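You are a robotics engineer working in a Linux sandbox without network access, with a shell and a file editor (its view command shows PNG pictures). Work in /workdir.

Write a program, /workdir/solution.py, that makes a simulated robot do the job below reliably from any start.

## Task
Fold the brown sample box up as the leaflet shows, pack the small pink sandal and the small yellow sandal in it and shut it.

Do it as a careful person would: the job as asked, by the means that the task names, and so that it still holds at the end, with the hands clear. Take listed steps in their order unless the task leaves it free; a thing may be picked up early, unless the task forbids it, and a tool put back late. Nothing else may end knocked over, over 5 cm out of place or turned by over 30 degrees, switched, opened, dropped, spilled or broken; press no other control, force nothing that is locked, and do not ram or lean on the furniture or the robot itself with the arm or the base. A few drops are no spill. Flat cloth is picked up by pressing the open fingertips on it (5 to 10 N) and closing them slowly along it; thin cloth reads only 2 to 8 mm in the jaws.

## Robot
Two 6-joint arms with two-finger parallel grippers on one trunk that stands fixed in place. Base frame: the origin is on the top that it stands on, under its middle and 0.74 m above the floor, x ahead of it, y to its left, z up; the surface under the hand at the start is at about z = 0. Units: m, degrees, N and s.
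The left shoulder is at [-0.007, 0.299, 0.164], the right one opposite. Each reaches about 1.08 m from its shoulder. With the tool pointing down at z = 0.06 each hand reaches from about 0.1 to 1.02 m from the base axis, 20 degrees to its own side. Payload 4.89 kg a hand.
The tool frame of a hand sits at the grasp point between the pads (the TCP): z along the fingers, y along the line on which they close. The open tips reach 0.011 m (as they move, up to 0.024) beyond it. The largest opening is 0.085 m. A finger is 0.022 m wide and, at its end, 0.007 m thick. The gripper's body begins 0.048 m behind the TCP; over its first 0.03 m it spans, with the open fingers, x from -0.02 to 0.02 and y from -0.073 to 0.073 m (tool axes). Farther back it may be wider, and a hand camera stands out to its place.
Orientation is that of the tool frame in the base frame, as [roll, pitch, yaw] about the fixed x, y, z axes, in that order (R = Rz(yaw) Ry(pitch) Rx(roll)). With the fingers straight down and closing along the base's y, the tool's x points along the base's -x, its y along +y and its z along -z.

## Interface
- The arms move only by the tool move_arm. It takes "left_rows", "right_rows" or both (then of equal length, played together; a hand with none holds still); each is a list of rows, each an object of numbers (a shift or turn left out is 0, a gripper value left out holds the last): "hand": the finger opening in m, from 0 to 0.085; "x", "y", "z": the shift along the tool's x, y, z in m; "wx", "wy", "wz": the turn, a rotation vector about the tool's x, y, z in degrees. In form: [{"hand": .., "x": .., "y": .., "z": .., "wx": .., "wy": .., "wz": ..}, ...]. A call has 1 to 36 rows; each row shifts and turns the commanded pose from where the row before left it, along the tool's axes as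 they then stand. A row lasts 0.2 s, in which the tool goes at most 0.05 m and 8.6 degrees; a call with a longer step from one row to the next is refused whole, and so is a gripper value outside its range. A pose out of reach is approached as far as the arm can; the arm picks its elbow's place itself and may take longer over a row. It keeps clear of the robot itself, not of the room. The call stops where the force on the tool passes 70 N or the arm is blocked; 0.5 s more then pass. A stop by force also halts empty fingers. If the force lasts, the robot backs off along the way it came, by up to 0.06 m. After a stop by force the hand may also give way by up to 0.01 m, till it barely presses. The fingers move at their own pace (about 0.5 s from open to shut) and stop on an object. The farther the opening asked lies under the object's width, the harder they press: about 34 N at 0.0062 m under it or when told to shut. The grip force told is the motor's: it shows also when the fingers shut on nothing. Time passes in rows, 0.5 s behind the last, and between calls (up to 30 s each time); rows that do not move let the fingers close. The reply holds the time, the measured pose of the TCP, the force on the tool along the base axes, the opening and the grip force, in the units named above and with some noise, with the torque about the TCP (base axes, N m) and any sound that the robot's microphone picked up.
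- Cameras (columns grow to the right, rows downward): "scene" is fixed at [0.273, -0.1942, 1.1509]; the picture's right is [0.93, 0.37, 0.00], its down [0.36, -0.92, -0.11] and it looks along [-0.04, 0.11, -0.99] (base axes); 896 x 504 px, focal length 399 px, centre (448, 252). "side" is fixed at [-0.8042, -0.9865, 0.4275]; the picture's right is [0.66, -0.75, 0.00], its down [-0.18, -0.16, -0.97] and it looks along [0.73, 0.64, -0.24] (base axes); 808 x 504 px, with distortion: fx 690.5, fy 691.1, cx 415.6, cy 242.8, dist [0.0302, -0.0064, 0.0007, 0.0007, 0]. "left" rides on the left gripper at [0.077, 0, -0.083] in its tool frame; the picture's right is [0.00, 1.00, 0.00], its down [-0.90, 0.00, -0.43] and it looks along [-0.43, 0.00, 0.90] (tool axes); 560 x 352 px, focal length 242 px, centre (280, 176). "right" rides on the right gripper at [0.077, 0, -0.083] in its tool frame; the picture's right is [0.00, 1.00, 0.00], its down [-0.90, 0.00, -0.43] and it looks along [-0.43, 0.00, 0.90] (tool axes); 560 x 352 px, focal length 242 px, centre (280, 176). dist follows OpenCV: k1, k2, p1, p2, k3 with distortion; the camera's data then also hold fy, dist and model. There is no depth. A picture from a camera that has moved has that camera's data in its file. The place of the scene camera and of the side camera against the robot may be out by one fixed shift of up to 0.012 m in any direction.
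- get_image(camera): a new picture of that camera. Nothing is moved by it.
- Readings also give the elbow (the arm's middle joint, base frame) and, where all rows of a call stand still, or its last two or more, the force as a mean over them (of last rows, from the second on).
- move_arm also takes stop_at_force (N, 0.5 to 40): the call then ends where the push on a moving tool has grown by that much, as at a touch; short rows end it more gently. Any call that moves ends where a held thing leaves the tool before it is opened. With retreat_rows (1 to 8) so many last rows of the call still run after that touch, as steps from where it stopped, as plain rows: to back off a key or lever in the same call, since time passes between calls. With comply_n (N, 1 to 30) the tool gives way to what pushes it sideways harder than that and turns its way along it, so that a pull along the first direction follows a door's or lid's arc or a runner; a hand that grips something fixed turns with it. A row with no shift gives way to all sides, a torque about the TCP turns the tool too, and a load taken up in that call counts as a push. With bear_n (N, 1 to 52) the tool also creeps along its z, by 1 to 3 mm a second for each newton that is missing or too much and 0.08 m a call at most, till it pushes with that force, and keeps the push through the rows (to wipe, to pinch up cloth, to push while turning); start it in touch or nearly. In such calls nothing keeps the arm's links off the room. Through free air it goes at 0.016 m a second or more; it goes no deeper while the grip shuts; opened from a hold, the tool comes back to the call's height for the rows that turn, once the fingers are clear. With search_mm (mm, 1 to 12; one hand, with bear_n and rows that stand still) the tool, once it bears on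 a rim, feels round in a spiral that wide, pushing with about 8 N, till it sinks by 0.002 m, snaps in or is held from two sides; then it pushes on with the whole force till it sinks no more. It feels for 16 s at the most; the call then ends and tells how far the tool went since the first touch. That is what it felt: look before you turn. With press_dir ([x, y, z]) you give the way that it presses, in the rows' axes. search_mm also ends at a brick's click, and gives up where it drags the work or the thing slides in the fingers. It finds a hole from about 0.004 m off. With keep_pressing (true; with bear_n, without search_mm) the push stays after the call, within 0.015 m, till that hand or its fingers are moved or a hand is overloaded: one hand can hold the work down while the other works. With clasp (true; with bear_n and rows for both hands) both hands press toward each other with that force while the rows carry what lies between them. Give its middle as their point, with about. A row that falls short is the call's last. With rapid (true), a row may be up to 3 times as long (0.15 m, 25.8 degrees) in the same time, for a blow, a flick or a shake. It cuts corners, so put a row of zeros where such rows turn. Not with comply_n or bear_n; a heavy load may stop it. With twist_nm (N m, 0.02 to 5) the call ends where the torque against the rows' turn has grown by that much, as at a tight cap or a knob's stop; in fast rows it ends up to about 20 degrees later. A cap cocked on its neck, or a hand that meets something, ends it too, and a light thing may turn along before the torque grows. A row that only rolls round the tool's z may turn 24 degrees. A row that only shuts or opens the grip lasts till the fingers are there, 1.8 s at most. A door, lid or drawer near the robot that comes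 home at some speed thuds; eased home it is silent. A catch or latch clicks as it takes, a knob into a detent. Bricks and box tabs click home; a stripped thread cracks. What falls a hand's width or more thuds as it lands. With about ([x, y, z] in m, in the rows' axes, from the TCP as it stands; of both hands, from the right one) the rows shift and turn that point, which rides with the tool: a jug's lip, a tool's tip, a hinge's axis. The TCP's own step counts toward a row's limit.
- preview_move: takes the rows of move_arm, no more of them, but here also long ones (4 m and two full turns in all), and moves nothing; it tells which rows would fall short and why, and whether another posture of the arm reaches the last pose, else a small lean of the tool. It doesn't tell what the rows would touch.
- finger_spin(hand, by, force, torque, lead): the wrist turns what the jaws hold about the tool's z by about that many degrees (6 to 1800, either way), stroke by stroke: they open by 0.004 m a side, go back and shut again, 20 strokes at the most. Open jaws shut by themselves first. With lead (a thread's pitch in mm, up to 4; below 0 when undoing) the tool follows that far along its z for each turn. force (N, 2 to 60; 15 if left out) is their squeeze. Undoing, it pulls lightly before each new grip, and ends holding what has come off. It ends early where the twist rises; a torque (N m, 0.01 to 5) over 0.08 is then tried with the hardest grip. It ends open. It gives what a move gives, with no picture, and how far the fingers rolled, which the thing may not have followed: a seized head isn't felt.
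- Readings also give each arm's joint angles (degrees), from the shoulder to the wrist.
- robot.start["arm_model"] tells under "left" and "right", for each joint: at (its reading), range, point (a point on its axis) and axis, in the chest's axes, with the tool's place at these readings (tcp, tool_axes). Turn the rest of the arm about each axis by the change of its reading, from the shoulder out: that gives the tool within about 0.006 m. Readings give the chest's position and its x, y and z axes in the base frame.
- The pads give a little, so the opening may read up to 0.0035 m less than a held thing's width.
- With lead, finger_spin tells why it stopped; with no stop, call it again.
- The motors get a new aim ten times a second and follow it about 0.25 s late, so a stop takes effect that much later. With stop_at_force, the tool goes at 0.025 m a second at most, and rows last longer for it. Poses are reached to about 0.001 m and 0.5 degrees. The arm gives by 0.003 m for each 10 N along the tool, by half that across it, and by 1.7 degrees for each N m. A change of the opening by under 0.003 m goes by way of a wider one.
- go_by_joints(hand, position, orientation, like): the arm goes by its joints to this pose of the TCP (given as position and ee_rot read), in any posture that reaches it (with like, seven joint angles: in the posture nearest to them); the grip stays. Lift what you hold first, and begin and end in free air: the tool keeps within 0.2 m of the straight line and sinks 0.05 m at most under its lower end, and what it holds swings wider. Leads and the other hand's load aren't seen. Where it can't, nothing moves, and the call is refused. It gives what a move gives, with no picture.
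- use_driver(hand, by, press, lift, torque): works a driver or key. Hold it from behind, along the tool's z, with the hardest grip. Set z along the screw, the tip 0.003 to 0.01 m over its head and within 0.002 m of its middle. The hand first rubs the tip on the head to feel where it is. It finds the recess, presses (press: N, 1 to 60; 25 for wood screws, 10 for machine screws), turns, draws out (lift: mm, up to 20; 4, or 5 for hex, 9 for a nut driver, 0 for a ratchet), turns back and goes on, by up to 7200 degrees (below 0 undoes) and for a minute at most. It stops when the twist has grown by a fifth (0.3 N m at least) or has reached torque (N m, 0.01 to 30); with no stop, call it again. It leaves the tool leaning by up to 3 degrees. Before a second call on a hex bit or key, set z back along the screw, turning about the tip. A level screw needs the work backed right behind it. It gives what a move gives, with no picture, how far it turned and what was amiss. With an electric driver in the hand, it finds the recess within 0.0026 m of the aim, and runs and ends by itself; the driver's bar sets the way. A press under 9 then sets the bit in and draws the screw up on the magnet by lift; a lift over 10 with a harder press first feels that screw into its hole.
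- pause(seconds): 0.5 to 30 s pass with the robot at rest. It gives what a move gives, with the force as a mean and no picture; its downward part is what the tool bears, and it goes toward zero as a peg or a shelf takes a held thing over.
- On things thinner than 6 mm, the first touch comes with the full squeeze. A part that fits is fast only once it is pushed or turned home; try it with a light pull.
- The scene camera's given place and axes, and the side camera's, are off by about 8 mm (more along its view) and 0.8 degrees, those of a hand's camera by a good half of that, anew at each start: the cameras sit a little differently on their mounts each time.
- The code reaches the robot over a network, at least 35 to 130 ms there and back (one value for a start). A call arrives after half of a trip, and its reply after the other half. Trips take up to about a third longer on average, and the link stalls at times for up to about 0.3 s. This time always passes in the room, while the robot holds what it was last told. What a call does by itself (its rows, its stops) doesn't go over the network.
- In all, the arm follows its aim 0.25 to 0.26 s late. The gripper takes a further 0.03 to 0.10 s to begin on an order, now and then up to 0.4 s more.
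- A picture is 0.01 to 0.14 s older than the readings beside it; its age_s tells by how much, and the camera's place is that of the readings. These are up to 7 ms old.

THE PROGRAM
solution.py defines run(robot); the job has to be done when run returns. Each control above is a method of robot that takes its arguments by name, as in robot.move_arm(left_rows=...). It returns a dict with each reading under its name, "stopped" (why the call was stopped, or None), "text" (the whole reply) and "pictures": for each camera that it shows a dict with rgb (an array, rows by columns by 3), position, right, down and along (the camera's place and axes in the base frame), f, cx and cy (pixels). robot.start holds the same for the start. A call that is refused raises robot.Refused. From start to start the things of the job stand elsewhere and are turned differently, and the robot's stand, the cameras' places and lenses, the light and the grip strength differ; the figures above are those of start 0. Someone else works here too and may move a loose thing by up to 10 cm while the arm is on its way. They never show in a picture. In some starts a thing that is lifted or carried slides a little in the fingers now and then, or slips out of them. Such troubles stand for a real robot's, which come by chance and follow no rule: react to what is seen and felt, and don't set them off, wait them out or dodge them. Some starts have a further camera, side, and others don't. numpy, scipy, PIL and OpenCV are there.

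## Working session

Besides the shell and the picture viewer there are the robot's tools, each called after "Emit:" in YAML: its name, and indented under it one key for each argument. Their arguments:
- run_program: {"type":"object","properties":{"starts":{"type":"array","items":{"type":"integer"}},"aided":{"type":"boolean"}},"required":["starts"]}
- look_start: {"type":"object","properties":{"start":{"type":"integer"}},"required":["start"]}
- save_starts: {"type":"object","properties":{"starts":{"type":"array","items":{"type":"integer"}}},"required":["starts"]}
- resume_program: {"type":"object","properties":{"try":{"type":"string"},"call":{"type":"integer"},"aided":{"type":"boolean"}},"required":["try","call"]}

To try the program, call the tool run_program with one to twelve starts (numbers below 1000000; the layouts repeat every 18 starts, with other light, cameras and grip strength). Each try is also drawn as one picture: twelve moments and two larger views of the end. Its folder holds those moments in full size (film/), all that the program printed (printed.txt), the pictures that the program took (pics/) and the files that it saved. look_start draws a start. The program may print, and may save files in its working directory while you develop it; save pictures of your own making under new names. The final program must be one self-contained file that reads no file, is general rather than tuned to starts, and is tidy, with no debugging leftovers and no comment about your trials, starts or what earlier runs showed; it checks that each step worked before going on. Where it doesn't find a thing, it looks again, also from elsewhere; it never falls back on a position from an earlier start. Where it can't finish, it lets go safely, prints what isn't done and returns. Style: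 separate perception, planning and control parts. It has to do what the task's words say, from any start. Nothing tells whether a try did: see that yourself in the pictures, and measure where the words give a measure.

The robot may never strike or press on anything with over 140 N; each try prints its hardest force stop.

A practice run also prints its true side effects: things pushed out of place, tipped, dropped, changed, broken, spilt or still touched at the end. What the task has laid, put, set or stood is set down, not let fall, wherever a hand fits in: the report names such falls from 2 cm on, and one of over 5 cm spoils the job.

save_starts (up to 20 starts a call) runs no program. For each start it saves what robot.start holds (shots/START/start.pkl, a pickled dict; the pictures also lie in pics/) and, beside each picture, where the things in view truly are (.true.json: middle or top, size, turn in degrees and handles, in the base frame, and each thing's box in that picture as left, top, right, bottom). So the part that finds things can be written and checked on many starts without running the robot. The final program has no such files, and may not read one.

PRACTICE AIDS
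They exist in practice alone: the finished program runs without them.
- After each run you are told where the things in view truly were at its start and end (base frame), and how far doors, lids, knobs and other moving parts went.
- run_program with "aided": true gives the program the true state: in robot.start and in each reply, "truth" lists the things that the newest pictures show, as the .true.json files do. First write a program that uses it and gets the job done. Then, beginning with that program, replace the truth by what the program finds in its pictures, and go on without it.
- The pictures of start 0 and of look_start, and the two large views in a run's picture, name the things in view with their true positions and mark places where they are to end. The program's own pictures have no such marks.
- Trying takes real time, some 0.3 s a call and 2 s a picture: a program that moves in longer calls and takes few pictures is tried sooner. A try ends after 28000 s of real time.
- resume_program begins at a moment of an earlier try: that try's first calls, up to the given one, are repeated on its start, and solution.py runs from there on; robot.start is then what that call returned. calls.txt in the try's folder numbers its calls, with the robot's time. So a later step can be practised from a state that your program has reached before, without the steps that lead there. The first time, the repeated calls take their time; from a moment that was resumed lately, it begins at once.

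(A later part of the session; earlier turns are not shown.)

```bash
cd /workdir && cut -c1-230 runs/068_start30/log.txt | awk 'NR<=400' | head -c 29000
```

```text
STEP find the box #0 t0 04:20:46 None None
 #4 reach l 11 [299 299 299] F [ 0  0 -1] w0.0 [ 148 -155] 4  
 #5 reach r 16 [ 172 -123  268] F [0 1 0] w0.0 [ 148 -155] 4  
 #7 reach r 13 [ 174 -111  210] F [0 0 0] w0.0 [ 148 -155] 4  
 #9 reach r 13 [ 158 -123  180] F [0 1 0] w0.0 [ 148 -155] 4  
 #12 reach r 36 [ -68 -751  323] F [ 0 -1  0] w0.0 [ 148 -155] 4  
 #13 reach r 8 [-234 -624  352] F [0 0 0] w0.0 [ 148 -155] 4  
 #14 reach l 13 [ 173 -122  268] F [0 0 0] w0.0 [ 148 -155] 4  
 #16 reach l 13 [ 174 -111  210] F [-1  0  0] w0.0 [ 148 -155] 4  
 #18 reach l 35 [ 158 -123  180] F [1 0 0] w0.0 [ 148 -155] 4  
 #21 reach l 8 [ 32 293 248] F [0 0 0] w0.0 [1 0] 0  
STEP fold the left side up #23 t42 04:22:22 (147,-155,4.4) [-0.6 -0.1 0.2]
transfer 0.008 (('left', (180, 0, 0)), '(45,150,-150.0)') 0.0s
 #24 reach l 27 [105 263 149] F [0 1 0] w71.8 [1 0] 0  
sandal yellow (210,114,3.0) [-1.0 1.0 1.0] (0.015, 0)
 #26 move_sandal l 6 [105 263  25] F [-1  0  0] w71.8 [1 0] 0  
 #27 move_sandal l 4 [105 263  25] F [0 0 0] w9.4 [1 0] 0  
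 #28 move_sandal l 4 [105 263  25] F [0 0 0] w59.8 [1 0] 0  
 #29 move_sandal l 4 [105 263 150] F [1 0 0] w59.8 [1 0] 0  
 #30 reach l 24 [ 81 264 249] F [0 0 1] w0.0 [1 0] 0  
PRINT Trouble with the step 'fold the left side up': the yellow sandal slipped from the jaws
FIT #35 t61 (148,-156,4.5) [-0.4 -0.7 0.2] 255 5 [0.3 0.5 0.1]   0.2s
STEP fold the left side up #35 t61 04:22:58 (148,-156,4.5) [-0.4 -0.7 0.2]
pair 0.024 ('left', 9, 317) 0.2s
pair 0.024 ('left', 9, 317) 0.1s
 #36 reach r 35 [-99  45 104] F [-1  0  0] w0.0 [0 1] 0  
 #37 reach l 36 [174  40 115] F [0 0 0] w0.0 [0 1] 0  
 #38 reach l 1 [174  40 115] F [0 0 0] w0.0 [0 1] 0  
FIT #41 t78 (147,-155,4.5) [-0.6 0.1 0.2] 264 1 [0.2 0.5 0.1]   0.3s
 #42 pin r 2 [-72  43  34] F [0 0 1] w0.0 [1 0] 0  
 #43 pin r 3 [-72  42  28] F [ 2 -4 18] w0.0 [1 0] 0  
 #44 pin r 2 [-73  42  27] F [  0 -11  44] w0.0 [1 0] 0  
 #45 prise_edge l 5 [173  39  30] F [1 0 0] w0.0 [1 0] 0  
 #46 prise_edge l 3 [172  40  24] F [3 0 3] w0.0 [1 0] 0  
 #47 prise_edge l 1 [172  40  24] F [2 1 7] w0.0 [1 0] 0  
 #48 prise_edge l 2 [166  40  24] F [4 0 8] w0.0 [1 0] 0  
 #49 prise_edge l 1 [164  39  24] F [12  1  8] w0.0 [1 0] 0  
 #50 prise_edge l 10 [131  40  75] F [11  4 14] w0.0 [1 1] 0  ls=63
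 #51 raise_panel l 5 [174  41  30] F [ 1 -1  1] w0.0 [1 1] 0  ls=28
 #52 raise_panel l 11 [120  40  64] F [ 3 -1  1] w0.0 [1 1] 0  ls=86
 #53 fold_over l 20 [61 39 40] F [14  5 26] w0.0 [1 1] 0  lbe=-79 lfe=-79 ls=162
 #54 fold_over l 13 [152  40 121] F [0 1 0] w0.0 [1 1] 0  lbe=-39 lfe=-39 ls=86
 #55 unpin r 4 [-93  43 107] F [ 0  0 -1] w0.0 [1 1] 0  
FIT #58 t104 (146,-154,4.4) [-1.6 0.5 -0.1] 286 0 [0.2 0.7 0.1]  ls=86/86 lfe=-39/-39 lbe=-39/-39 0.5s
STEP fold the right side up #58 t104 04:24:23 (146,-154,4.4) [-1.6 0.5 -0.1]
pair 0.01 ('right', 12, 220) 0.3s
 #59 reach l 23 [118  -1 111] F [0 0 0] w70.5 [2 0] 0  
FIT #62 t110 (148,-154,4.4) [-0.3 0.0 -0.0] 277 1 [0.3 0.6 0.1]  ls=87/86 lfe=-39/-39 lbe=-38/-39 0.1s
 #63 carry l 2 [118   1  52] F [0 0 0] w70.5 [0 0] 0  
 #64 carry l 5 [102   1  52] F [0 1 0] w2.7 [ 1 -1] 1  ls=90
 #65 carry l 5 [102   1  52] F [-1 -1  0] w2.7 [1 0] 0  
 #66 carry l 6 [117   1 122] F [-1  0  0] w70.0 [1 0] 0  ls=86
pair 0.009 ('right', 12, 228) 0.4s
 #67 reach r 11 [-174   69  116] F [0 1 0] w0.0 [1 0] 0  
 #68 reach l 11 [ 72 117  94] F [0 0 0] w0.0 [1 0] 0  
sandal pink (153,186,-32.0) [61.3 16.7 156.0] (0.015, 0)
FIT #71 t123 (200,-134,28.3) [-0.6 0.8 20.9] 291 7 [0.3 0.2 0.1]  ls=86/86 lfe=-41/-39 lbe=-39/-39 0.2s
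 #72 pin l 2 [51 77 30] F [0 0 0] w0.0 [ 0 -1] 0  
 #73 pin l 3 [52 77 24] F [-2  2 17] w0.0 [ 0 -1] 0  
 #74 pin l 2 [52 77 23] F [-4  5 37] w0.0 [ 0 -1] 0  
 #75 prise_edge r 5 [-174   71   30] F [ 0  1 -1] w0.0 [ 0 -1] 0  
 #76 prise_edge r 3 [-171   71   24] F [-5  1  8] w0.0 [ 0 -1] 0  
 #77 prise_edge r 2 [-163   70   24] F [-5 -1 10] w0.0 [ 0 -1] 0  
 #78 prise_edge r 1 [-162   70   24] F [-13   1  11] w0.0 [ 0 -1] 0  
 #79 prise_edge r 10 [-127   69   76] F [-12  -4  16] w0.0 [ 2 -2] 0  rs=65
 #80 raise_panel r 6 [-173   70   31] F [-1  1  0] w0.0 [ 2 -2] 0  rs=29
 #81 raise_panel r 11 [-119   69   64] F [-3 -1  2] w0.0 [ 2 -2] 0  rs=85
 #82 fold_over r 20 [-59  57  39] F [-20   1  30] w0.0 [ 5 -3] 1  rbe=-79 rfe=-79 rs=162
 #83 fold_over r 13 [-151   70  121] F [0 0 0] w0.0 [ 5 -3] 1  rbe=-39 rfe=-39 rs=86
 #84 unpin l 4 [ 71 111  94] F [ 0 -1  0] w0.0 [ 4 -3] 1  
FIT #87 t147 (203,-134,29.0) [-1.1 1.5 -0.1] 337 6 [0.3 0.2 0.1]  ls=86/86 lfe=-41/-39 lbe=-39/-39 rs=87/86 rfe=-40/-39 rbe=-38/-39 0.4s
STEP turn an ear in #87 t147 04:25:39 (203,-134,29.0) [-1.1 1.5 -0.1]
pair 0.024 ('right', 4, 763) 0.2s
pair 0.024 ('right', 4, 763) 0.2s
 #88 reach l 9 [ 130 -205   94] F [0 0 0] w0.0 [ 1 -2] 0  
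 #89 reach r 30 [125 110 114] F [0 1 1] w34.6 [ 1 -2] 0  
FIT #92 t158 (204,-135,29.1) [-1.0 0.7 0.1] 282 8 [0.3 0.3 0.1]  ls=85/86 lfe=-39/-39 lbe=-38/-39 rs=87/86 rfe=-40/-39 rbe=-39/-39 0.1s
 #93 pin l 2 [  88 -219   31] F [0 0 0] w0.0 [ 1 -1] 0  
 #94 pin l 3 [  88 -219   24] F [-1  4  8] w0.0 [ 1 -1] 0  
 #95 pin l 2 [  89 -219   24] F [-2  8 25] w0.0 [ 1 -1] 0  
 #96 pin l 1 [  89 -219   24] F [-4  7 28] w0.0 [ 1 -1] 0  
 #97 twist_ear r 2 [133 121  58] F [0 1 0] w34.6 [ 1 -1] 0  
 #98 pinch r 4 [133 119  58] F [ 1 -4  3] w3.2 [ 1 -1] 0 1 bw=-5 fw=1 lfe=-38 lid=4 ls=88
 #99 twist_ear r 36 [86 37 60] F [-9  5  9] w4.7 [ 0 -2] 0  lfe=159 ls=89
 #100 twist_ear r 2 [86 37 60] F [-8  6  8] w4.7 [ 0 -2] 0  
 #101 twist_ear r 9 [56 66 59] F [ 3 -2  4] w3.4 [ 0 -2] 0  bw=-1 lfe=109 ls=91
 #102 twist_ear r 5 [ 69  71 115] F [-1  0  0] w34.9 [ 0 -2] 0  lfe=88 ls=85
 #103 unpin l 4 [ 125 -207   95] F [1 1 0] w0.0 [ 1 -1] 0  
FIT #106 t179 (203,-135,29.5) [-1.4 0.6 0.3] 291 1 [0.4 0.4 0.1]  ls=85/85 lfe=88/88 lbe=-38/-39 rs=86/86 rfe=-40/-39 rbe=-39/-39 0.5s
STEP turn an ear in #106 t179 04:26:28 (203,-135,29.5) [-1.4 0.6 0.3]
pair 0.028 ('right', 0, 16) 0.2s
pair 0.028 ('right', 0, 16) 0.2s
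 #107 reach l 17 [297 332 299] F [0 0 0] w0.0 [ 1 -1] 0  
 #108 reach r 15 [ 133 -125  119] F [0 0 0] w34.9 [ 1 -1] 0  
 #109 reach l 27 [ 17 187 108] F [1 0 0] w0.0 [ 1 -1] 0  
FIT #112 t194 (204,-135,29.2) [-1.0 0.2 -0.0] 268 7 [0.3 0.3 0.1]  ls=86/85 lfe=88/88 lbe=-38/-39 rs=86/86 rfe=-43/-39 rbe=-39/-39 0.1s
 #113 pin l 2 [ -6 182  34] F [0 0 0] w0.0 [1 0] 0  
 #114 pin l 3 [ -5 181  28] F [-1  5 16] w0.0 [1 0] 0  
 #115 pin l 2 [ -5 181  28] F [-3  9 28] w0.0 [1 0] 0  
 #116 twist_ear r 2 [ 134 -125   58] F [0 0 1] w34.9 [1 0] 0  
 #117 pinch r 4 [ 134 -124   58] F [0 1 1] w2.5 [ 1 -1] 0 1 bw=1 fw=-5 iw=2 lbe=-38 ls=88 wt=2
 #118 twist_ear r 36 [ 86 -35  60] F [ -3 -13   8] w3.9 [ 1 -1] 0  lbe=160 ls=89
 #119 twist_ear r 21 [ 86 -35  59] F [ -3 -11   7] w4.4 [1 0] 0  
 #120 twist_ear r 9 [ 53 -66  59] F [ 7 -4  2] w3.0 [ 0 -1] 0  lbe=110 ls=91
 #121 twist_ear r 5 [ 51 -65 118] F [1 0 0] w34.9 [ 0 -1] 0  lbe=94 ls=86
 #122 unpin l 4 [ 14 187 106] F [ 0 -1  0] w0.0 [ 0 -1] 0  
FIT #125 t218 (204,-136,29.1) [-0.0 -0.0 -0.2] 278 5 [0.4 0.4 0.1]  ls=88/86 lfe=89/88 lbe=97/94 rs=85/86 rfe=-42/-39 rbe=-39/-39 0.5s
STEP turn an ear in #125 t218 04:27:41 (204,-136,29.1) [-0.0 -0.0 -0.2]
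pair 0.017 ('right', 5, 680) 0.2s
pair 0.017 ('right', 5, 680) 0.2s
 #126 reach r 22 [-124  108  115] F [0 0 1] w34.9 [0 0] 0  
 #127 reach l 11 [  79 -220  108] F [0 0 0] w0.0 [0 0] 0  
FIT #130 t227 (203,-136,29.4) [-0.9 0.1 0.3] 290 0 [0.3 0.4 0.1]  ls=86/86 lfe=89/88 lbe=97/94 rs=86/86 rfe=-39/-39 rbe=-39/-39 0.1s
 #131 pin l 2 [  80 -220   33] F [0 0 0] w0.0 [1 0] 0  
 #132 pin l 3 [  81 -220   27] F [ 0  4 13] w0.0 [ 2 -1] 0  
 #133 pin l 2 [  81 -220   26] F [ 0  8 26] w0.0 [ 2 -1] 0  
 #134 pin l 1 [  81 -220   26] F [ 0  9 28] w0.0 [ 2 -1] 0  lfe=87
 #135 twist_ear r 2 [-134  122   58] F [-1  0  0] w34.9 [ 2 -1] 0  
 #136 pinch r 4 [-133  122   58] F [ 3 -1  0] w3.1 [ 1 -1] 0 1 bw=-3 fw=1 lid=2 rs=87
 #137 twist_ear r 36 [-86  35  60] F [ 9 -4  7] w4.2 [ 0 -2] 0  rfe=160 rs=88
 #138 twist_ear r 2 [-86  35  60] F [10 -3  7] w4.2 [ 0 -2] 0  
 #139 twist_ear r 9 [-54  66  59] F [ 6 -7  8] w3.2 [ 0 -2] 0  bw=-1 rfe=109 rs=91
 #140 twist_ear r 5 [-71  73 116] F [ 0  0 -1] w34.8 [ 0 -2] 0  rfe=88 rs=84
 #141 unpin l 4 [  82 -219  107] F [ 0  0 -1] w0.0 [ 0 -2] 0  
FIT #144 t248 (204,-138,29.6) [0.1 0.4 0.1] 369 3 [0.2 0.4 0.1]  ls=87/86 lfe=89/87 lbe=95/94 rs=86/84 rfe=90/88 rbe=-40/-39 0.4s
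STEP turn an ear in #144 t248 04:28:55 (204,-138,29.6) [0.1 0.4 0.1]
pair 0.001 ('left', 5, 1081) 0.2s
 #145 reach l 18 [118 -29 112] F [1 0 0] w70.2 [0 0] -1  
FIT #148 t254 (203,-137,29.5) [-0.1 0.9 -0.0] 359 2 [0.3 0.5 0.1]  ls=87/86 lfe=89/87 lbe=95/94 rs=87/84 rfe=90/88 rbe=-39/-39 0.1s
 #149 carry l 2 [117 -31  51] F [0 0 0] w70.2 [ 0 -1] 0  
 #150 carry l 5 [101 -31  51] F [0 1 0] w2.7 [ 0 -1] 1  ls=90
 #151 carry l 6 [102 -31  51] F [-1  0 -1] w2.7 [ 0 -1] 0  
 #152 carry l 6 [118 -31 121] F [0 0 0] w70.1 [ 0 -1] 0  ls=87
pair 0.001 ('left', 5, 1081) 0.2s
 #153 reach r 33 [ 108 -369   94] F [0 0 0] w0.0 [ 0 -1] 0  
 #154 reach l 9 [-122 -111  115] F [0 0 0] w34.8 [ 0 -1] 0  
FIT #157 t271 (159,-131,-3.8) [-0.8 -0.2 -0.0] 189 31 [0.6 0.3 0.1]  ls=87/87 lfe=89/87 lbe=95/94 rs=87/84 rfe=90/88 rbe=-39/-39 0.1s
 #158 pin r 2 [  77 -341   31] F [ 1 -1  0] w0.0 [1 0] 0  
 #159 pin r 3 [  77 -341   24] F [-2  1 12] w0.0 [1 0] 0  
 #160 pin r 2 [  77 -341   23] F [-4  5 37] w0.0 [1 0] 0  
 #161 twist_ear l 2 [-132 -122   58] F [0 1 0] w34.8 [1 0] 0  
 #162 pinch l 4 [-132 -122   58] F [-1  0  2] w2.7 [1 0] 0 2 bw=2 rbe=-38 rs=88
 #163 twist_ear l 36 [-83 -41  64] F [ 13 -13  10] w8.3 [11  2] -1 19 bw=19 lbe=93 ls=86 rbe=161 rs=77
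 #164 twist_ear l 21 [-83 -41  64] F [ 13 -14   8] w6.5 [9 2] -1 19 rs=80
 #165 twist_ear l 9 [-57 -65  60] F [-7  6  6] w3.6 [9 6] -1 7 bw=9 lid=-2 rbe=110 rs=75
 #166 twist_ear l 5 [-69 -71 117] F [-1  0  1] w34.9 [9 6] -1 7 rbe=94
 #167 unpin r 4 [ 105 -366   95] F [ 0 -1  0] w0.0 [9 6] -1  bw=8
FIT #170 t297 (169,-130,-5.0) [-0.3 -3.5 -4.6] 182 106 [0.3 0.7 0.1] UNSOUND bw=0/8 lid=0/-2 ls=87/86 lfe=89/87 lbe=95/93 rs=87/75 rfe=90/88 rbe=90/94 1.6s
 #171 reach l 16 [110 439 303] F [0 1 0] w0.0 [9 6] -1  
 #172 reach r 19 [ -7   1 326] F [0 0 0] w0.0 [9 6] -1  rfe=87
FIT #174 t307 (169,-126,-5.0) [-0.1 0.1 -4.6] 352 181 [0.3 0.6 0.1] UNSOUND bw=0/8 lid=0/-2 ls=88/86 lfe=89/87 lbe=95/93 rs=75/75 rfe=90/87 rbe=92/94 1.4s
 #175 reach r 13 [ 11 -10 327] F [ 0  0 -1] w0.0 [9 6] -1  
FIT #177 t312 (168,-125,-5.1) [-1.0 0.5 -4.7] 429 61 [0.3 0.5 0.1]  bw=0/8 lid=0/-2 ls=87/86 lfe=90/87 lbe=95/93 rs=75/75 rfe=90/87 rbe=89/94 0.6s
STEP roll the front wall in #177 t312 04:32:18 (168,-125,-5.1) [-1.0 0.5 -4.7]
pair -0.001 ('left', 0, 343) 0.2s
pair 0.004 ('left', 0, 343) 0.1s
 #178 reach r 26 [118  -2 111] F [-1 -1  1] w70.2 [1 0] 0  wt=1
FIT #181 t319 (167,-125,-5.6) [-1.7 0.5 -0.3] 173 22 [0.6 0.7 0.2]  bw=0/8 lid=0/-2 ls=85/86 lfe=90/87 lbe=95/93 rs=76/75 rfe=90/87 rbe=92/94 0.2s
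 #182 carry r 2 [117   0  52] F [1 0 0] w70.2 [2 0] 1  
 #183 carry r 5 [102   0  52] F [ 0  0 -1] w2.8 [1 0] 0  ls=90
 #184 carry r 2 [101   0  52] F [0 0 0] w2.8 [0 1] 0  
 #185 carry r 6 [117   0 122] F [0 0 0] w70.1 [0 1] 0  ls=87
pair 0.006 ('left', 0, 343) 0.2s
 #186 reach r 32 [ 50 -43 106] F [0 1 0] w0.1 [0 1] 0  
 #187 reach l 9 [-19 223 115] F [0 0 0] w0.0 [0 1] 0  
FIT #190 t335 (159,-129,-4.7) [-1.4 0.4 -0.1] 258 21 [0.2 0.4 0.1]  bw=0/8 lid=0/-2 ls=85/87 lfe=90/87 lbe=95/93 rs=76/75 rfe=90/87 rbe=92/94 0.2s
 #191 pin r 2 [ 31 -27  33] F [0 0 0] w0.1 [1 0] 1  
 #192 pin r 3 [ 31 -27  28] F [-7 -3 29] w0.1 [1 0] 1  
 #193 pin r 1 [ 32 -27  28] F [-10  -4  41] w0.1 [2 0] 1  
 #194 prise_edge l 5 [-20 220  30] F [0 0 0] w0.0 [2 0] 1  
 #195 prise_edge l 3 [-20 218  24] F [-1  3  6] w0.0 [2 0] 1  
 #196 prise_edge l 2 [-20 211  24] F [0 7 9] w0.0 [2 0] 1  
 #197 prise_edge l 1 [-20 211  24] F [-1 15 11] w0.0 [3 0] 1  
 #198 prise_edge l 10 [-20 175  74] F [ 0  8 11] w0.0 [3 0] 1  iw=58 wt=10
 #199 raise_panel l 6 [-20 221  30] F [1 0 0] w0.0 [3 0] 1  iw=26 wt=2
 #200 raise_panel l 11 [-20 168  64] F [0 3 1] w0.0 [3 0] 1  fw=3 iw=71 wt=13
 #201 roll_front l 15 [-21  54  95] F [1 6 8] w0.0 [4 0] 1  fw=93 iw=70 lfe=115 ls=83 rfe=100 rs=76 wt=10
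 #202 roll_front l 19 [-19  67  84] F [1 1 9] w26.1 [ 4 -9] 1  fw=90 iw=98 lfe=90 ls=82 rfe=92 rs=80 wt=6 stopped in row 19 (left hand): the force on the tool passed its limit at 71 N (the readings are from after the stop); the co
PRINT Trouble with the step 'roll the front wall in': the left hand was stopped (stopped in row 19 (left hand): the force on the tool passed its limit at 71 N (the readings are from after the stop); the commanded pose is now the m
 #203 let_go l 1 [-19  69  84] F [-2  8 12] w19.7 [ 4 -9] 1  fw=91 iw=102 lfe=94 rs=81
 #204 let_go l 4 [-19  70  86] F [0 1 2] w54.7 [  4 -10] 1  fw=90 iw=81 lfe=91 rfe=91 wt=7
 #205 let_go l 4 [-19  67 147] F [1 1 0] w54.7 [  4 -10] 1  fw=50 iw=54 lfe=88 rfe=88 wt=2
 #206 let_go l 4 [-19  67 146] F [0 0 0] w0.1 [  4 -10] 1  
 #207 let_go r 4 [ 34 -28 149] F [0 1 0] w0.1 [  4 -10] 1  
FIT #210 t366 (161,-139,-4.1) [-1.0 0.2 -0.1] 196 76 [0.7 0.8 0.2] UNSOUND fw=45/50 wt=34/2 iw=65/54 bw=0/8 lid=0/-2 ls=83/82 lfe=90/88 lbe=95/93 rs=81/81 rfe=90/88 rbe=92/94 1.7s
 #211 reach l 12 [107 436 302] F [0 0 0] w0.1 [  4 -10] 1  
 #212 reach r 19 [-12 -12 326] F [0 0 0] w0.1 [  4 -10] 1  
FIT #214 t376 (162,-139,-4.1) [-0.5 0.3 -0.1] 307 201 [0.4 0.7 0.1] UNSOUND fw=45/50 wt=33/2 iw=65/54 bw=0/8 lid=0/-2 ls=84/82 lfe=90/88 lbe=94/93 rs=80/81 rfe=90/88 rbe=92/94 1.8s
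 #215 reach r 13 [  4 -25 325] F [-1  0  0] w0.1 [  4 -10] 1  
FIT #217 t381 (162,-139,-4.2) [-0.4 0.1 -0.2] 255 160 [0.7 0.7 0.2] UNSOUND fw=90/50 wt=85/2 iw=95/54 bw=0/8 lid=0/-2 ls=84/82 lfe=90/88 lbe=95/93 rs=80/81 rfe=90/88 rbe=92/94 2.3s
 #218 reach r 13 [ 20  -9 327] F [0 0 1] w0.1 [  4 -10] 1  
FIT #220 t387 (161,-139,-4.2) [-1.2 0.4 -0.2] 337 85 [0.5 0.7 0.1] UNSOUND fw=39/50 wt=35/2 iw=67/54 bw=0/8 lid=0/-2 ls=83/82 lfe=90/88 lbe=95/93 rs=81/81 rfe=90/88 rbe=93/94 2.1s
 #221 reach r 36 [  2   6 327] F [0 0 0] w0.1 [  4 -10] 1  
FIT #223 t397 (161,-138,-4.1) [-1.2 0.5 -0.1] 332 71 [0.6 0.9 0.1] UNSOUND fw=47/50 wt=34/2 iw=65/54 bw=0/8 lid=0/-2 ls=83/82 lfe=90/88 lbe=95/93 rs=81/81 rfe=90/88 rbe=93/94 1.4s
EXC Failed("the box isn't seen") [('run', 1877), ('main', 1880), ('work', 1780), ('persist', 1872), ('persist', 1570), ('look', 1548)]
END #223 t397 04:34:39 bw=8 fw=50 iw=54 lbe=93 lfe=88 lid=-2 ls=82 rbe=94 rfe=88 rs=81 wt=2
```

```bash
cd /workdir && for r in runs/06[0-7]*; do echo $r; grep -E -B6 -A7 "pinch l 4 \[-1.. -1" $r/log.txt | cut -c1-200; done; cat src/b_kin.py
```

```text
runs/060_start0
runs/061_start0
runs/062_start0
runs/063_start0
runs/063_start13
runs/063_start3
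runs/063_start6
runs/064_start0
 #158 reach r 19 [ 107 -372   94] F [ 1  0 -1] w0.0 [0 0] 0  
 #159 reach l 20 [-127 -109  112] F [0 0 0] w34.9 [0 0] 0  
 #160 pin r 2 [  78 -342   31] F [1 0 0] w0.0 [0 0] 0  
 #161 pin r 3 [  77 -342   24] F [-5  0 16] w0.0 [0 0] 0  rs=87
 #162 pin r 2 [  77 -342   24] F [-5 -3 30] w0.0 [0 0] 0  
 #163 twist_ear l 2 [-132 -121   60] F [ 0 -1  0] w34.9 [0 0] 0  
 #164 pinch l 4 [-132 -121   60] F [-2  0  1] w3.0 [0 0] 0 1 bw=1 rbe=-38 rs=89
 #165 twist_ear l 36 [-86 -37  62] F [ 3 -9  5] w4.4 [-1  1] 0  rbe=160
 #166 twist_ear l 21 [-86 -37  62] F [  5 -10   5] w4.4 [-1  1] 0  
 #167 twist_ear l 9 [-55 -65  61] F [-2  0  5] w2.4 [1 1] 0  rbe=110 rs=90
 #168 twist_ear l 5 [-68 -70 119] F [-1  0  0] w34.7 [1 1] 0  rbe=94 rs=87
 #169 unpin r 4 [ 107 -367   97] F [0 0 0] w0.0 [1 1] 0  
FIT #172 t324 (161,-130,-3.9) [-0.1 -0.4 0.1] 303 15 [0.2 0.4 0.1]  ls=87/87 lfe=91/88 lbe=93/94 rs=88/87 rfe=90/88 rbe=90/94 0.7s
STEP roll the front wall in #172 t324 03:32:49 (161,-130,-3.9) [-0.1 -0.4 0.1]
runs/065_start0
runs/066_start0
runs/067_start3
 #149 reach l 9 [-123 -109  117] F [0 0 0] w34.8 [0 2] 0  
FIT #152 t290 (161,-127,-3.9) [1.0 0.6 0.0] 245 6 [0.4 0.5 0.1]  ls=89/87 lfe=90/88 lbe=96/94 rs=87/88 rfe=91/88 rbe=-40/-40 0.3s
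 #153 pin r 2 [  77 -338   29] F [0 0 1] w0.1 [-1 -1] 0  
 #154 pin r 3 [  76 -339   24] F [-2  4 16] w0.1 [-1 -1] 0  
 #155 pin r 2 [  76 -339   23] F [-3  5 33] w0.1 [-1 -1] 0  
 #156 twist_ear l 2 [-132 -121   56] F [1 0 0] w34.8 [-1 -1] 0  
 #157 pinch l 4 [-132 -121   57] F [-1  2  0] w3.2 [-1 -1] 0 1 bw=1 rbe=-39 rs=90
 #158 twist_ear l 36 [-86 -40  60] F [  6 -11   2] w4.5 [-1 -2] 0 1 bw=-2 fw=1 rbe=158 rs=89
 #159 twist_ear l 21 [-86 -40  60] F [  5 -12   3] w4.5 [-2 -2] 0 1 
 #160 twist_ear l 9 [-55 -68  57] F [-2  1  2] w3.3 [2 0] 0  rbe=109 rs=90
 #161 twist_ear l 5 [-69 -74 114] F [ 0 -1  0] w34.7 [2 0] 0  rbe=93 rs=88
 #162 unpin r 4 [ 106 -364   96] F [0 0 0] w0.1 [2 0] 0  
FIT #165 t316 (164,-128,-4.1) [0.6 -0.2 -0.0] 336 5 [0.2 0.4 0.1]  ls=89/87 lfe=90/88 lbe=96/94 rs=88/88 rfe=91/88 rbe=91/93 0.4s
STEP roll the front wall in #165 t316 04:09:59 (164,-128,-4.1) [0.6 -0.2 -0.0]

# ----------------------------------------------------------------------------------------------
# Planning: arm kinematics and clearances
# ----------------------------------------------------------------------------------------------

MIRROR = {"right": vec(1, 1, 1), "left": vec(1, -1, 1)}
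SHOULDER = vec(0.06, -0.42, 0.164)
JOINT_RANGE = np.array([[-170, 170], [-95, 112], [2, 164], [-66, 273], [-170, 170], [-175, 175]], float)
UPPER_ARM, FOREARM, WRIST_OFFSET, WRIST_LINK, TOOL_LENGTH = 0.425, 0.392, 0.134, 0.1, 0.242
RADII = vec(0.082, 0.06, 0.05, 0.055, 0.038, 0.04, 0.04, 0.04,
            0.042, 0.024, *[0.011, 0.011, 0.018, 0.018, 0.014, 0.014], *[0.006] * 4)
FOREARM_LINK, HAND_LINK, PAD_LINK = 4, 8, 16
POLE = [((0, 0, 0), (0, 0, 0.04), 0.05), ((0.03, 0, 0.085), (-0.1, 0, 0.085), 0.035), ((-0.01, 0, 0.09), (-0.16, 0, 1.0), 0.035)]
FOOTINGS = [(SHOULDER * m * vec(1, 1, 0), SHOULDER * m, 0.095) for m in MIRROR.values()]


def capsules(parts):
    """Parts (end, end, radius) as arrays of ends and of radii."""
    return np.array([part[:2] for part in parts], float), vec(*[part[2] for part in parts])


def tip_reach(opening):
    """How far the fingertips stand out beyond the grasp point."""
    return np.sqrt(0.0575 ** 2 - (opening / 2 - 0.0057) ** 2) - 0.033


def level(angles):
    return np.stack([np.cos(angles), np.sin(angles), 0 * angles], -1)


def inverse_kinematics(hand, positions, axes):
    """The joint angles for each of the tool poses; not a number where a pose is out of reach."""
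    m = MIRROR[hand]
    z, x = axes[..., 2] * m, axes[..., 0] * m
    wrist = positions * m - TOOL_LENGTH * z - SHOULDER
    with np.errstate(invalid="ignore"):
        pan = np.arctan2(wrist[..., 1], wrist[..., 0]) - np.arcsin(WRIST_OFFSET / np.hypot(wrist[..., 0], wrist[..., 1]))
        ahead, aside = level(pan), level(pan + np.pi / 2)
        link = np.cross(z, aside)
        size = np.sqrt(dots(link, link))
        link /= np.where(size < 0.2, np.nan, size)[..., None]
        root = wrist - WRIST_LINK * link
        r, h = dots(root, ahead), root[..., 2]
        elbow = np.arccos((r * r + h * h - UPPER_ARM ** 2 - FOREARM ** 2) / (2 * UPPER_ARM * FOREARM))
        lift = np.arctan2(r, h) - np.arctan2(FOREARM * np.sin(elbow), UPPER_ARM + FOREARM * np.cos(elbow))
        q = np.degrees(np.stack([pan, lift, elbow, lift + elbow - np.arctan2(-link[..., 2], dots(link, ahead)),
                                 np.arccos(dots(z, aside)), np.arctan2(dots(np.cross(x, link), z), -dots(link, x))], -1))
        q[..., 3] = (q[..., 3] + 66) % 360 - 66
    return q


def forward_kinematics(hand, q):
    """The tool's place and axes, and the two ends of each arm link, for each set of joint angles."""
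    m, q = MIRROR[hand], np.radians(q)
    ahead, aside = level(q[..., 0]), level(q[..., 0] + np.pi / 2)
    lift, elbow, bend, tilt, roll = (q[..., i, None] for i in range(1, 6))
    upper = np.sin(lift) * ahead + np.cos(lift) * UP
    fore = np.sin(lift + elbow) * ahead + np.cos(lift + elbow) * UP
    link = np.cos(lift + elbow - bend) * ahead - np.sin(lift + elbow - bend) * UP
    z = np.cos(tilt) * aside + np.sin(tilt) * np.cross(aside, link)
    x = -np.cos(roll) * link - np.sin(roll) * np.cross(z, link)
    shoulder = SHOULDER + 0 * aside
    hub = shoulder + 0.138 * aside
    joint = shoulder + 0.007 * aside + UPPER_ARM * upper
    first = joint + FOREARM * fore
    second = first + (WRIST_OFFSET - 0.007) * aside
    wrist = second + WRIST_LINK * link
    links = np.array([(shoulder - 0.16 * UP, shoulder - 0.01 * UP), (hub - 0.1 * aside, hub + 0.02 * aside),
                      (hub, hub + 0.4 * upper), (joint + 0.02 * aside, joint + 0.14 * aside),
                      (joint + 0.01 * fore, first), (first - 0.02 * aside, first + 0.12 * aside),
                      (second - 0.01 * link, second + 0.11 * link), (wrist - 0.02 * z, wrist + 0.06 * z)])
    return ((wrist + TOOL_LENGTH * z) * m, np.stack([x * m, np.cross(z * m, x * m), z * m], -1),
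            np.moveaxis(links, (0, 1), (-3, -2)) * m)


def hand_links(opening):
    """The gripper's body, camera, knuckles and pads in the tool frame."""
    t, half, o = tip_reach(opening), opening / 2, 0 * opening
    links = [((o, o, o - 0.15), (o, o, o - 0.1)), ((o + 0.08, o - 0.008, o - 0.09), (o + 0.08, o + 0.008, o - 0.09))]
    links += [((o, s * (half + 0.022), t - 0.052), (o, s * (0.052 + opening * 0.12), -0.065 - opening / 4)) for s in (1, -1)]
    links += [((o, s * (half + 0.008), t - 0.05), (o, o + s * 0.013, o - 0.077)) for s in (1, -1)]
    links += [((o, s * (half + 0.012), t - 0.045), (o, s * (half + 0.02), t - 0.052)) for s in (1, -1)]
    links += [((o + x, s * (half + 0.004), t - 0.005), (o + x, s * (half + 0.008), t - 0.04))
              for s in (1, -1) for x in (-0.006, 0.006)]
    return np.moveaxis(np.array(links), (0, 1, 2), (-3, -2, -1))


def capsule_gap(first, second):
    """The least distance between two sets of capsules, each as (pairs of ends, radii)."""
    a, b = first[0][..., 0, :], second[0][..., 0, :]
    u, v = first[0][..., 1, :] - a, second[0][..., 1, :] - b
    bt, vt = b.swapaxes(-1, -2), v.swapaxes(-1, -2)
    uu, uv, vv = dots(u, u)[..., None] + 1e-12, u @ vt, dots(v, v)[..., None, :] + 1e-12
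    uw, vw = dots(u, a)[..., None] - u @ bt, a @ vt - dots(v, b)[..., None, :]
    ww = dots(a, a)[..., None] + dots(b, b)[..., None, :] - 2 * a @ bt
    s = np.clip((uv * vw - vv * uw) / np.maximum(uu * vv - uv * uv, 1e-14), 0, 1)
    t = np.clip((uv * s + vw) / vv, 0, 1)
    s = np.clip((uv * t - uw) / uu, 0, 1)
    apart = np.sqrt(np.abs(ww + s * (s * uu + 2 * uw - 2 * t * uv) + t * (t * vv - 2 * vw)))
    return (apart - first[1][:, None] - second[1]).min((-1, -2))


class Postures:
    """One arm at an array of joint angles, as capsules."""

    def __init__(self, hand, q, openings):
        self.hand, self.reached = hand, ~np.isnan(q).any(-1)
        self.q, self.openings = np.nan_to_num(q), openings + np.zeros(q.shape[:-1])
        self.positions, self.axes, arm = forward_kinematics(hand, self.q)
        gripper = hand_links(self.openings) @ self.axes.swapaxes(-1, -2)[..., None, :, :]
        self.links = np.concatenate([arm, gripper + self.positions[..., None, None, :]], -3)

    @classmethod
    def along(cls, hand, *paths):
        """The postures at the tool poses of paths that are all of one length."""
        positions, axes, openings = (np.array([[pose[i] for pose in path] for path in paths]) for i in range(3))
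        return cls(hand, inverse_kinematics(hand, positions, axes), openings)

    def __getitem__(self, index):
        some = copy.copy(self)
        vars(some).update({name: values[index] for name, values in vars(self).items() if name != "hand"})
        return some

    def part(self, first=0, last=None):
        return self.links[..., first:last, :, :], RADII[first:last]

    def lowest(self, first, last=None):
        return (self.links[..., first:last, :, 2].min(-1) - RADII[first:last]).min(-1)

    def own_margin(self):
        """What is to spare toward the joint limits, the table, the pole and the arm itself."""
        joints = np.minimum(self.q - JOINT_RANGE[:, 0], JOINT_RANGE[:, 1] - self.q).min(-1)
        beyond = self.part(FOREARM_LINK + 1, PAD_LINK)
        return np.where(self.reached, np.min([
            (joints - 3) * 0.003, self.lowest(FOREARM_LINK, HAND_LINK + 2) - 0.01, capsule_gap(self.part(1), capsules(POLE)),
            capsule_gap(beyond, self.part(0, 1)) - 0.025, capsule_gap(beyond, self.part(1, 3)) - 0.045,
            capsule_gap(self.part(HAND_LINK, PAD_LINK), self.part(FOREARM_LINK, FOREARM_LINK + 1)) - 0.045], 0), -1.0)

    def margin_to(self, other):
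        """What is to spare toward the other arm in all of its postures."""
        gaps = []
        for own, others, least in (((0, HAND_LINK), (0, PAD_LINK - 4), 0.042), ((HAND_LINK, PAD_LINK - 4), (0, HAND_LINK), 0.042),
                                   ((HAND_LINK, PAD_LINK - 4), (HAND_LINK, PAD_LINK - 4), 0.025)):
            ends, radii = other.part(*others)
            ends = ends.reshape(-1, 2, 3)
            gaps.append(capsule_gap(self.part(*own), (ends, np.resize(radii, len(ends)))) - least)
        return np.min(gaps, 0)
```

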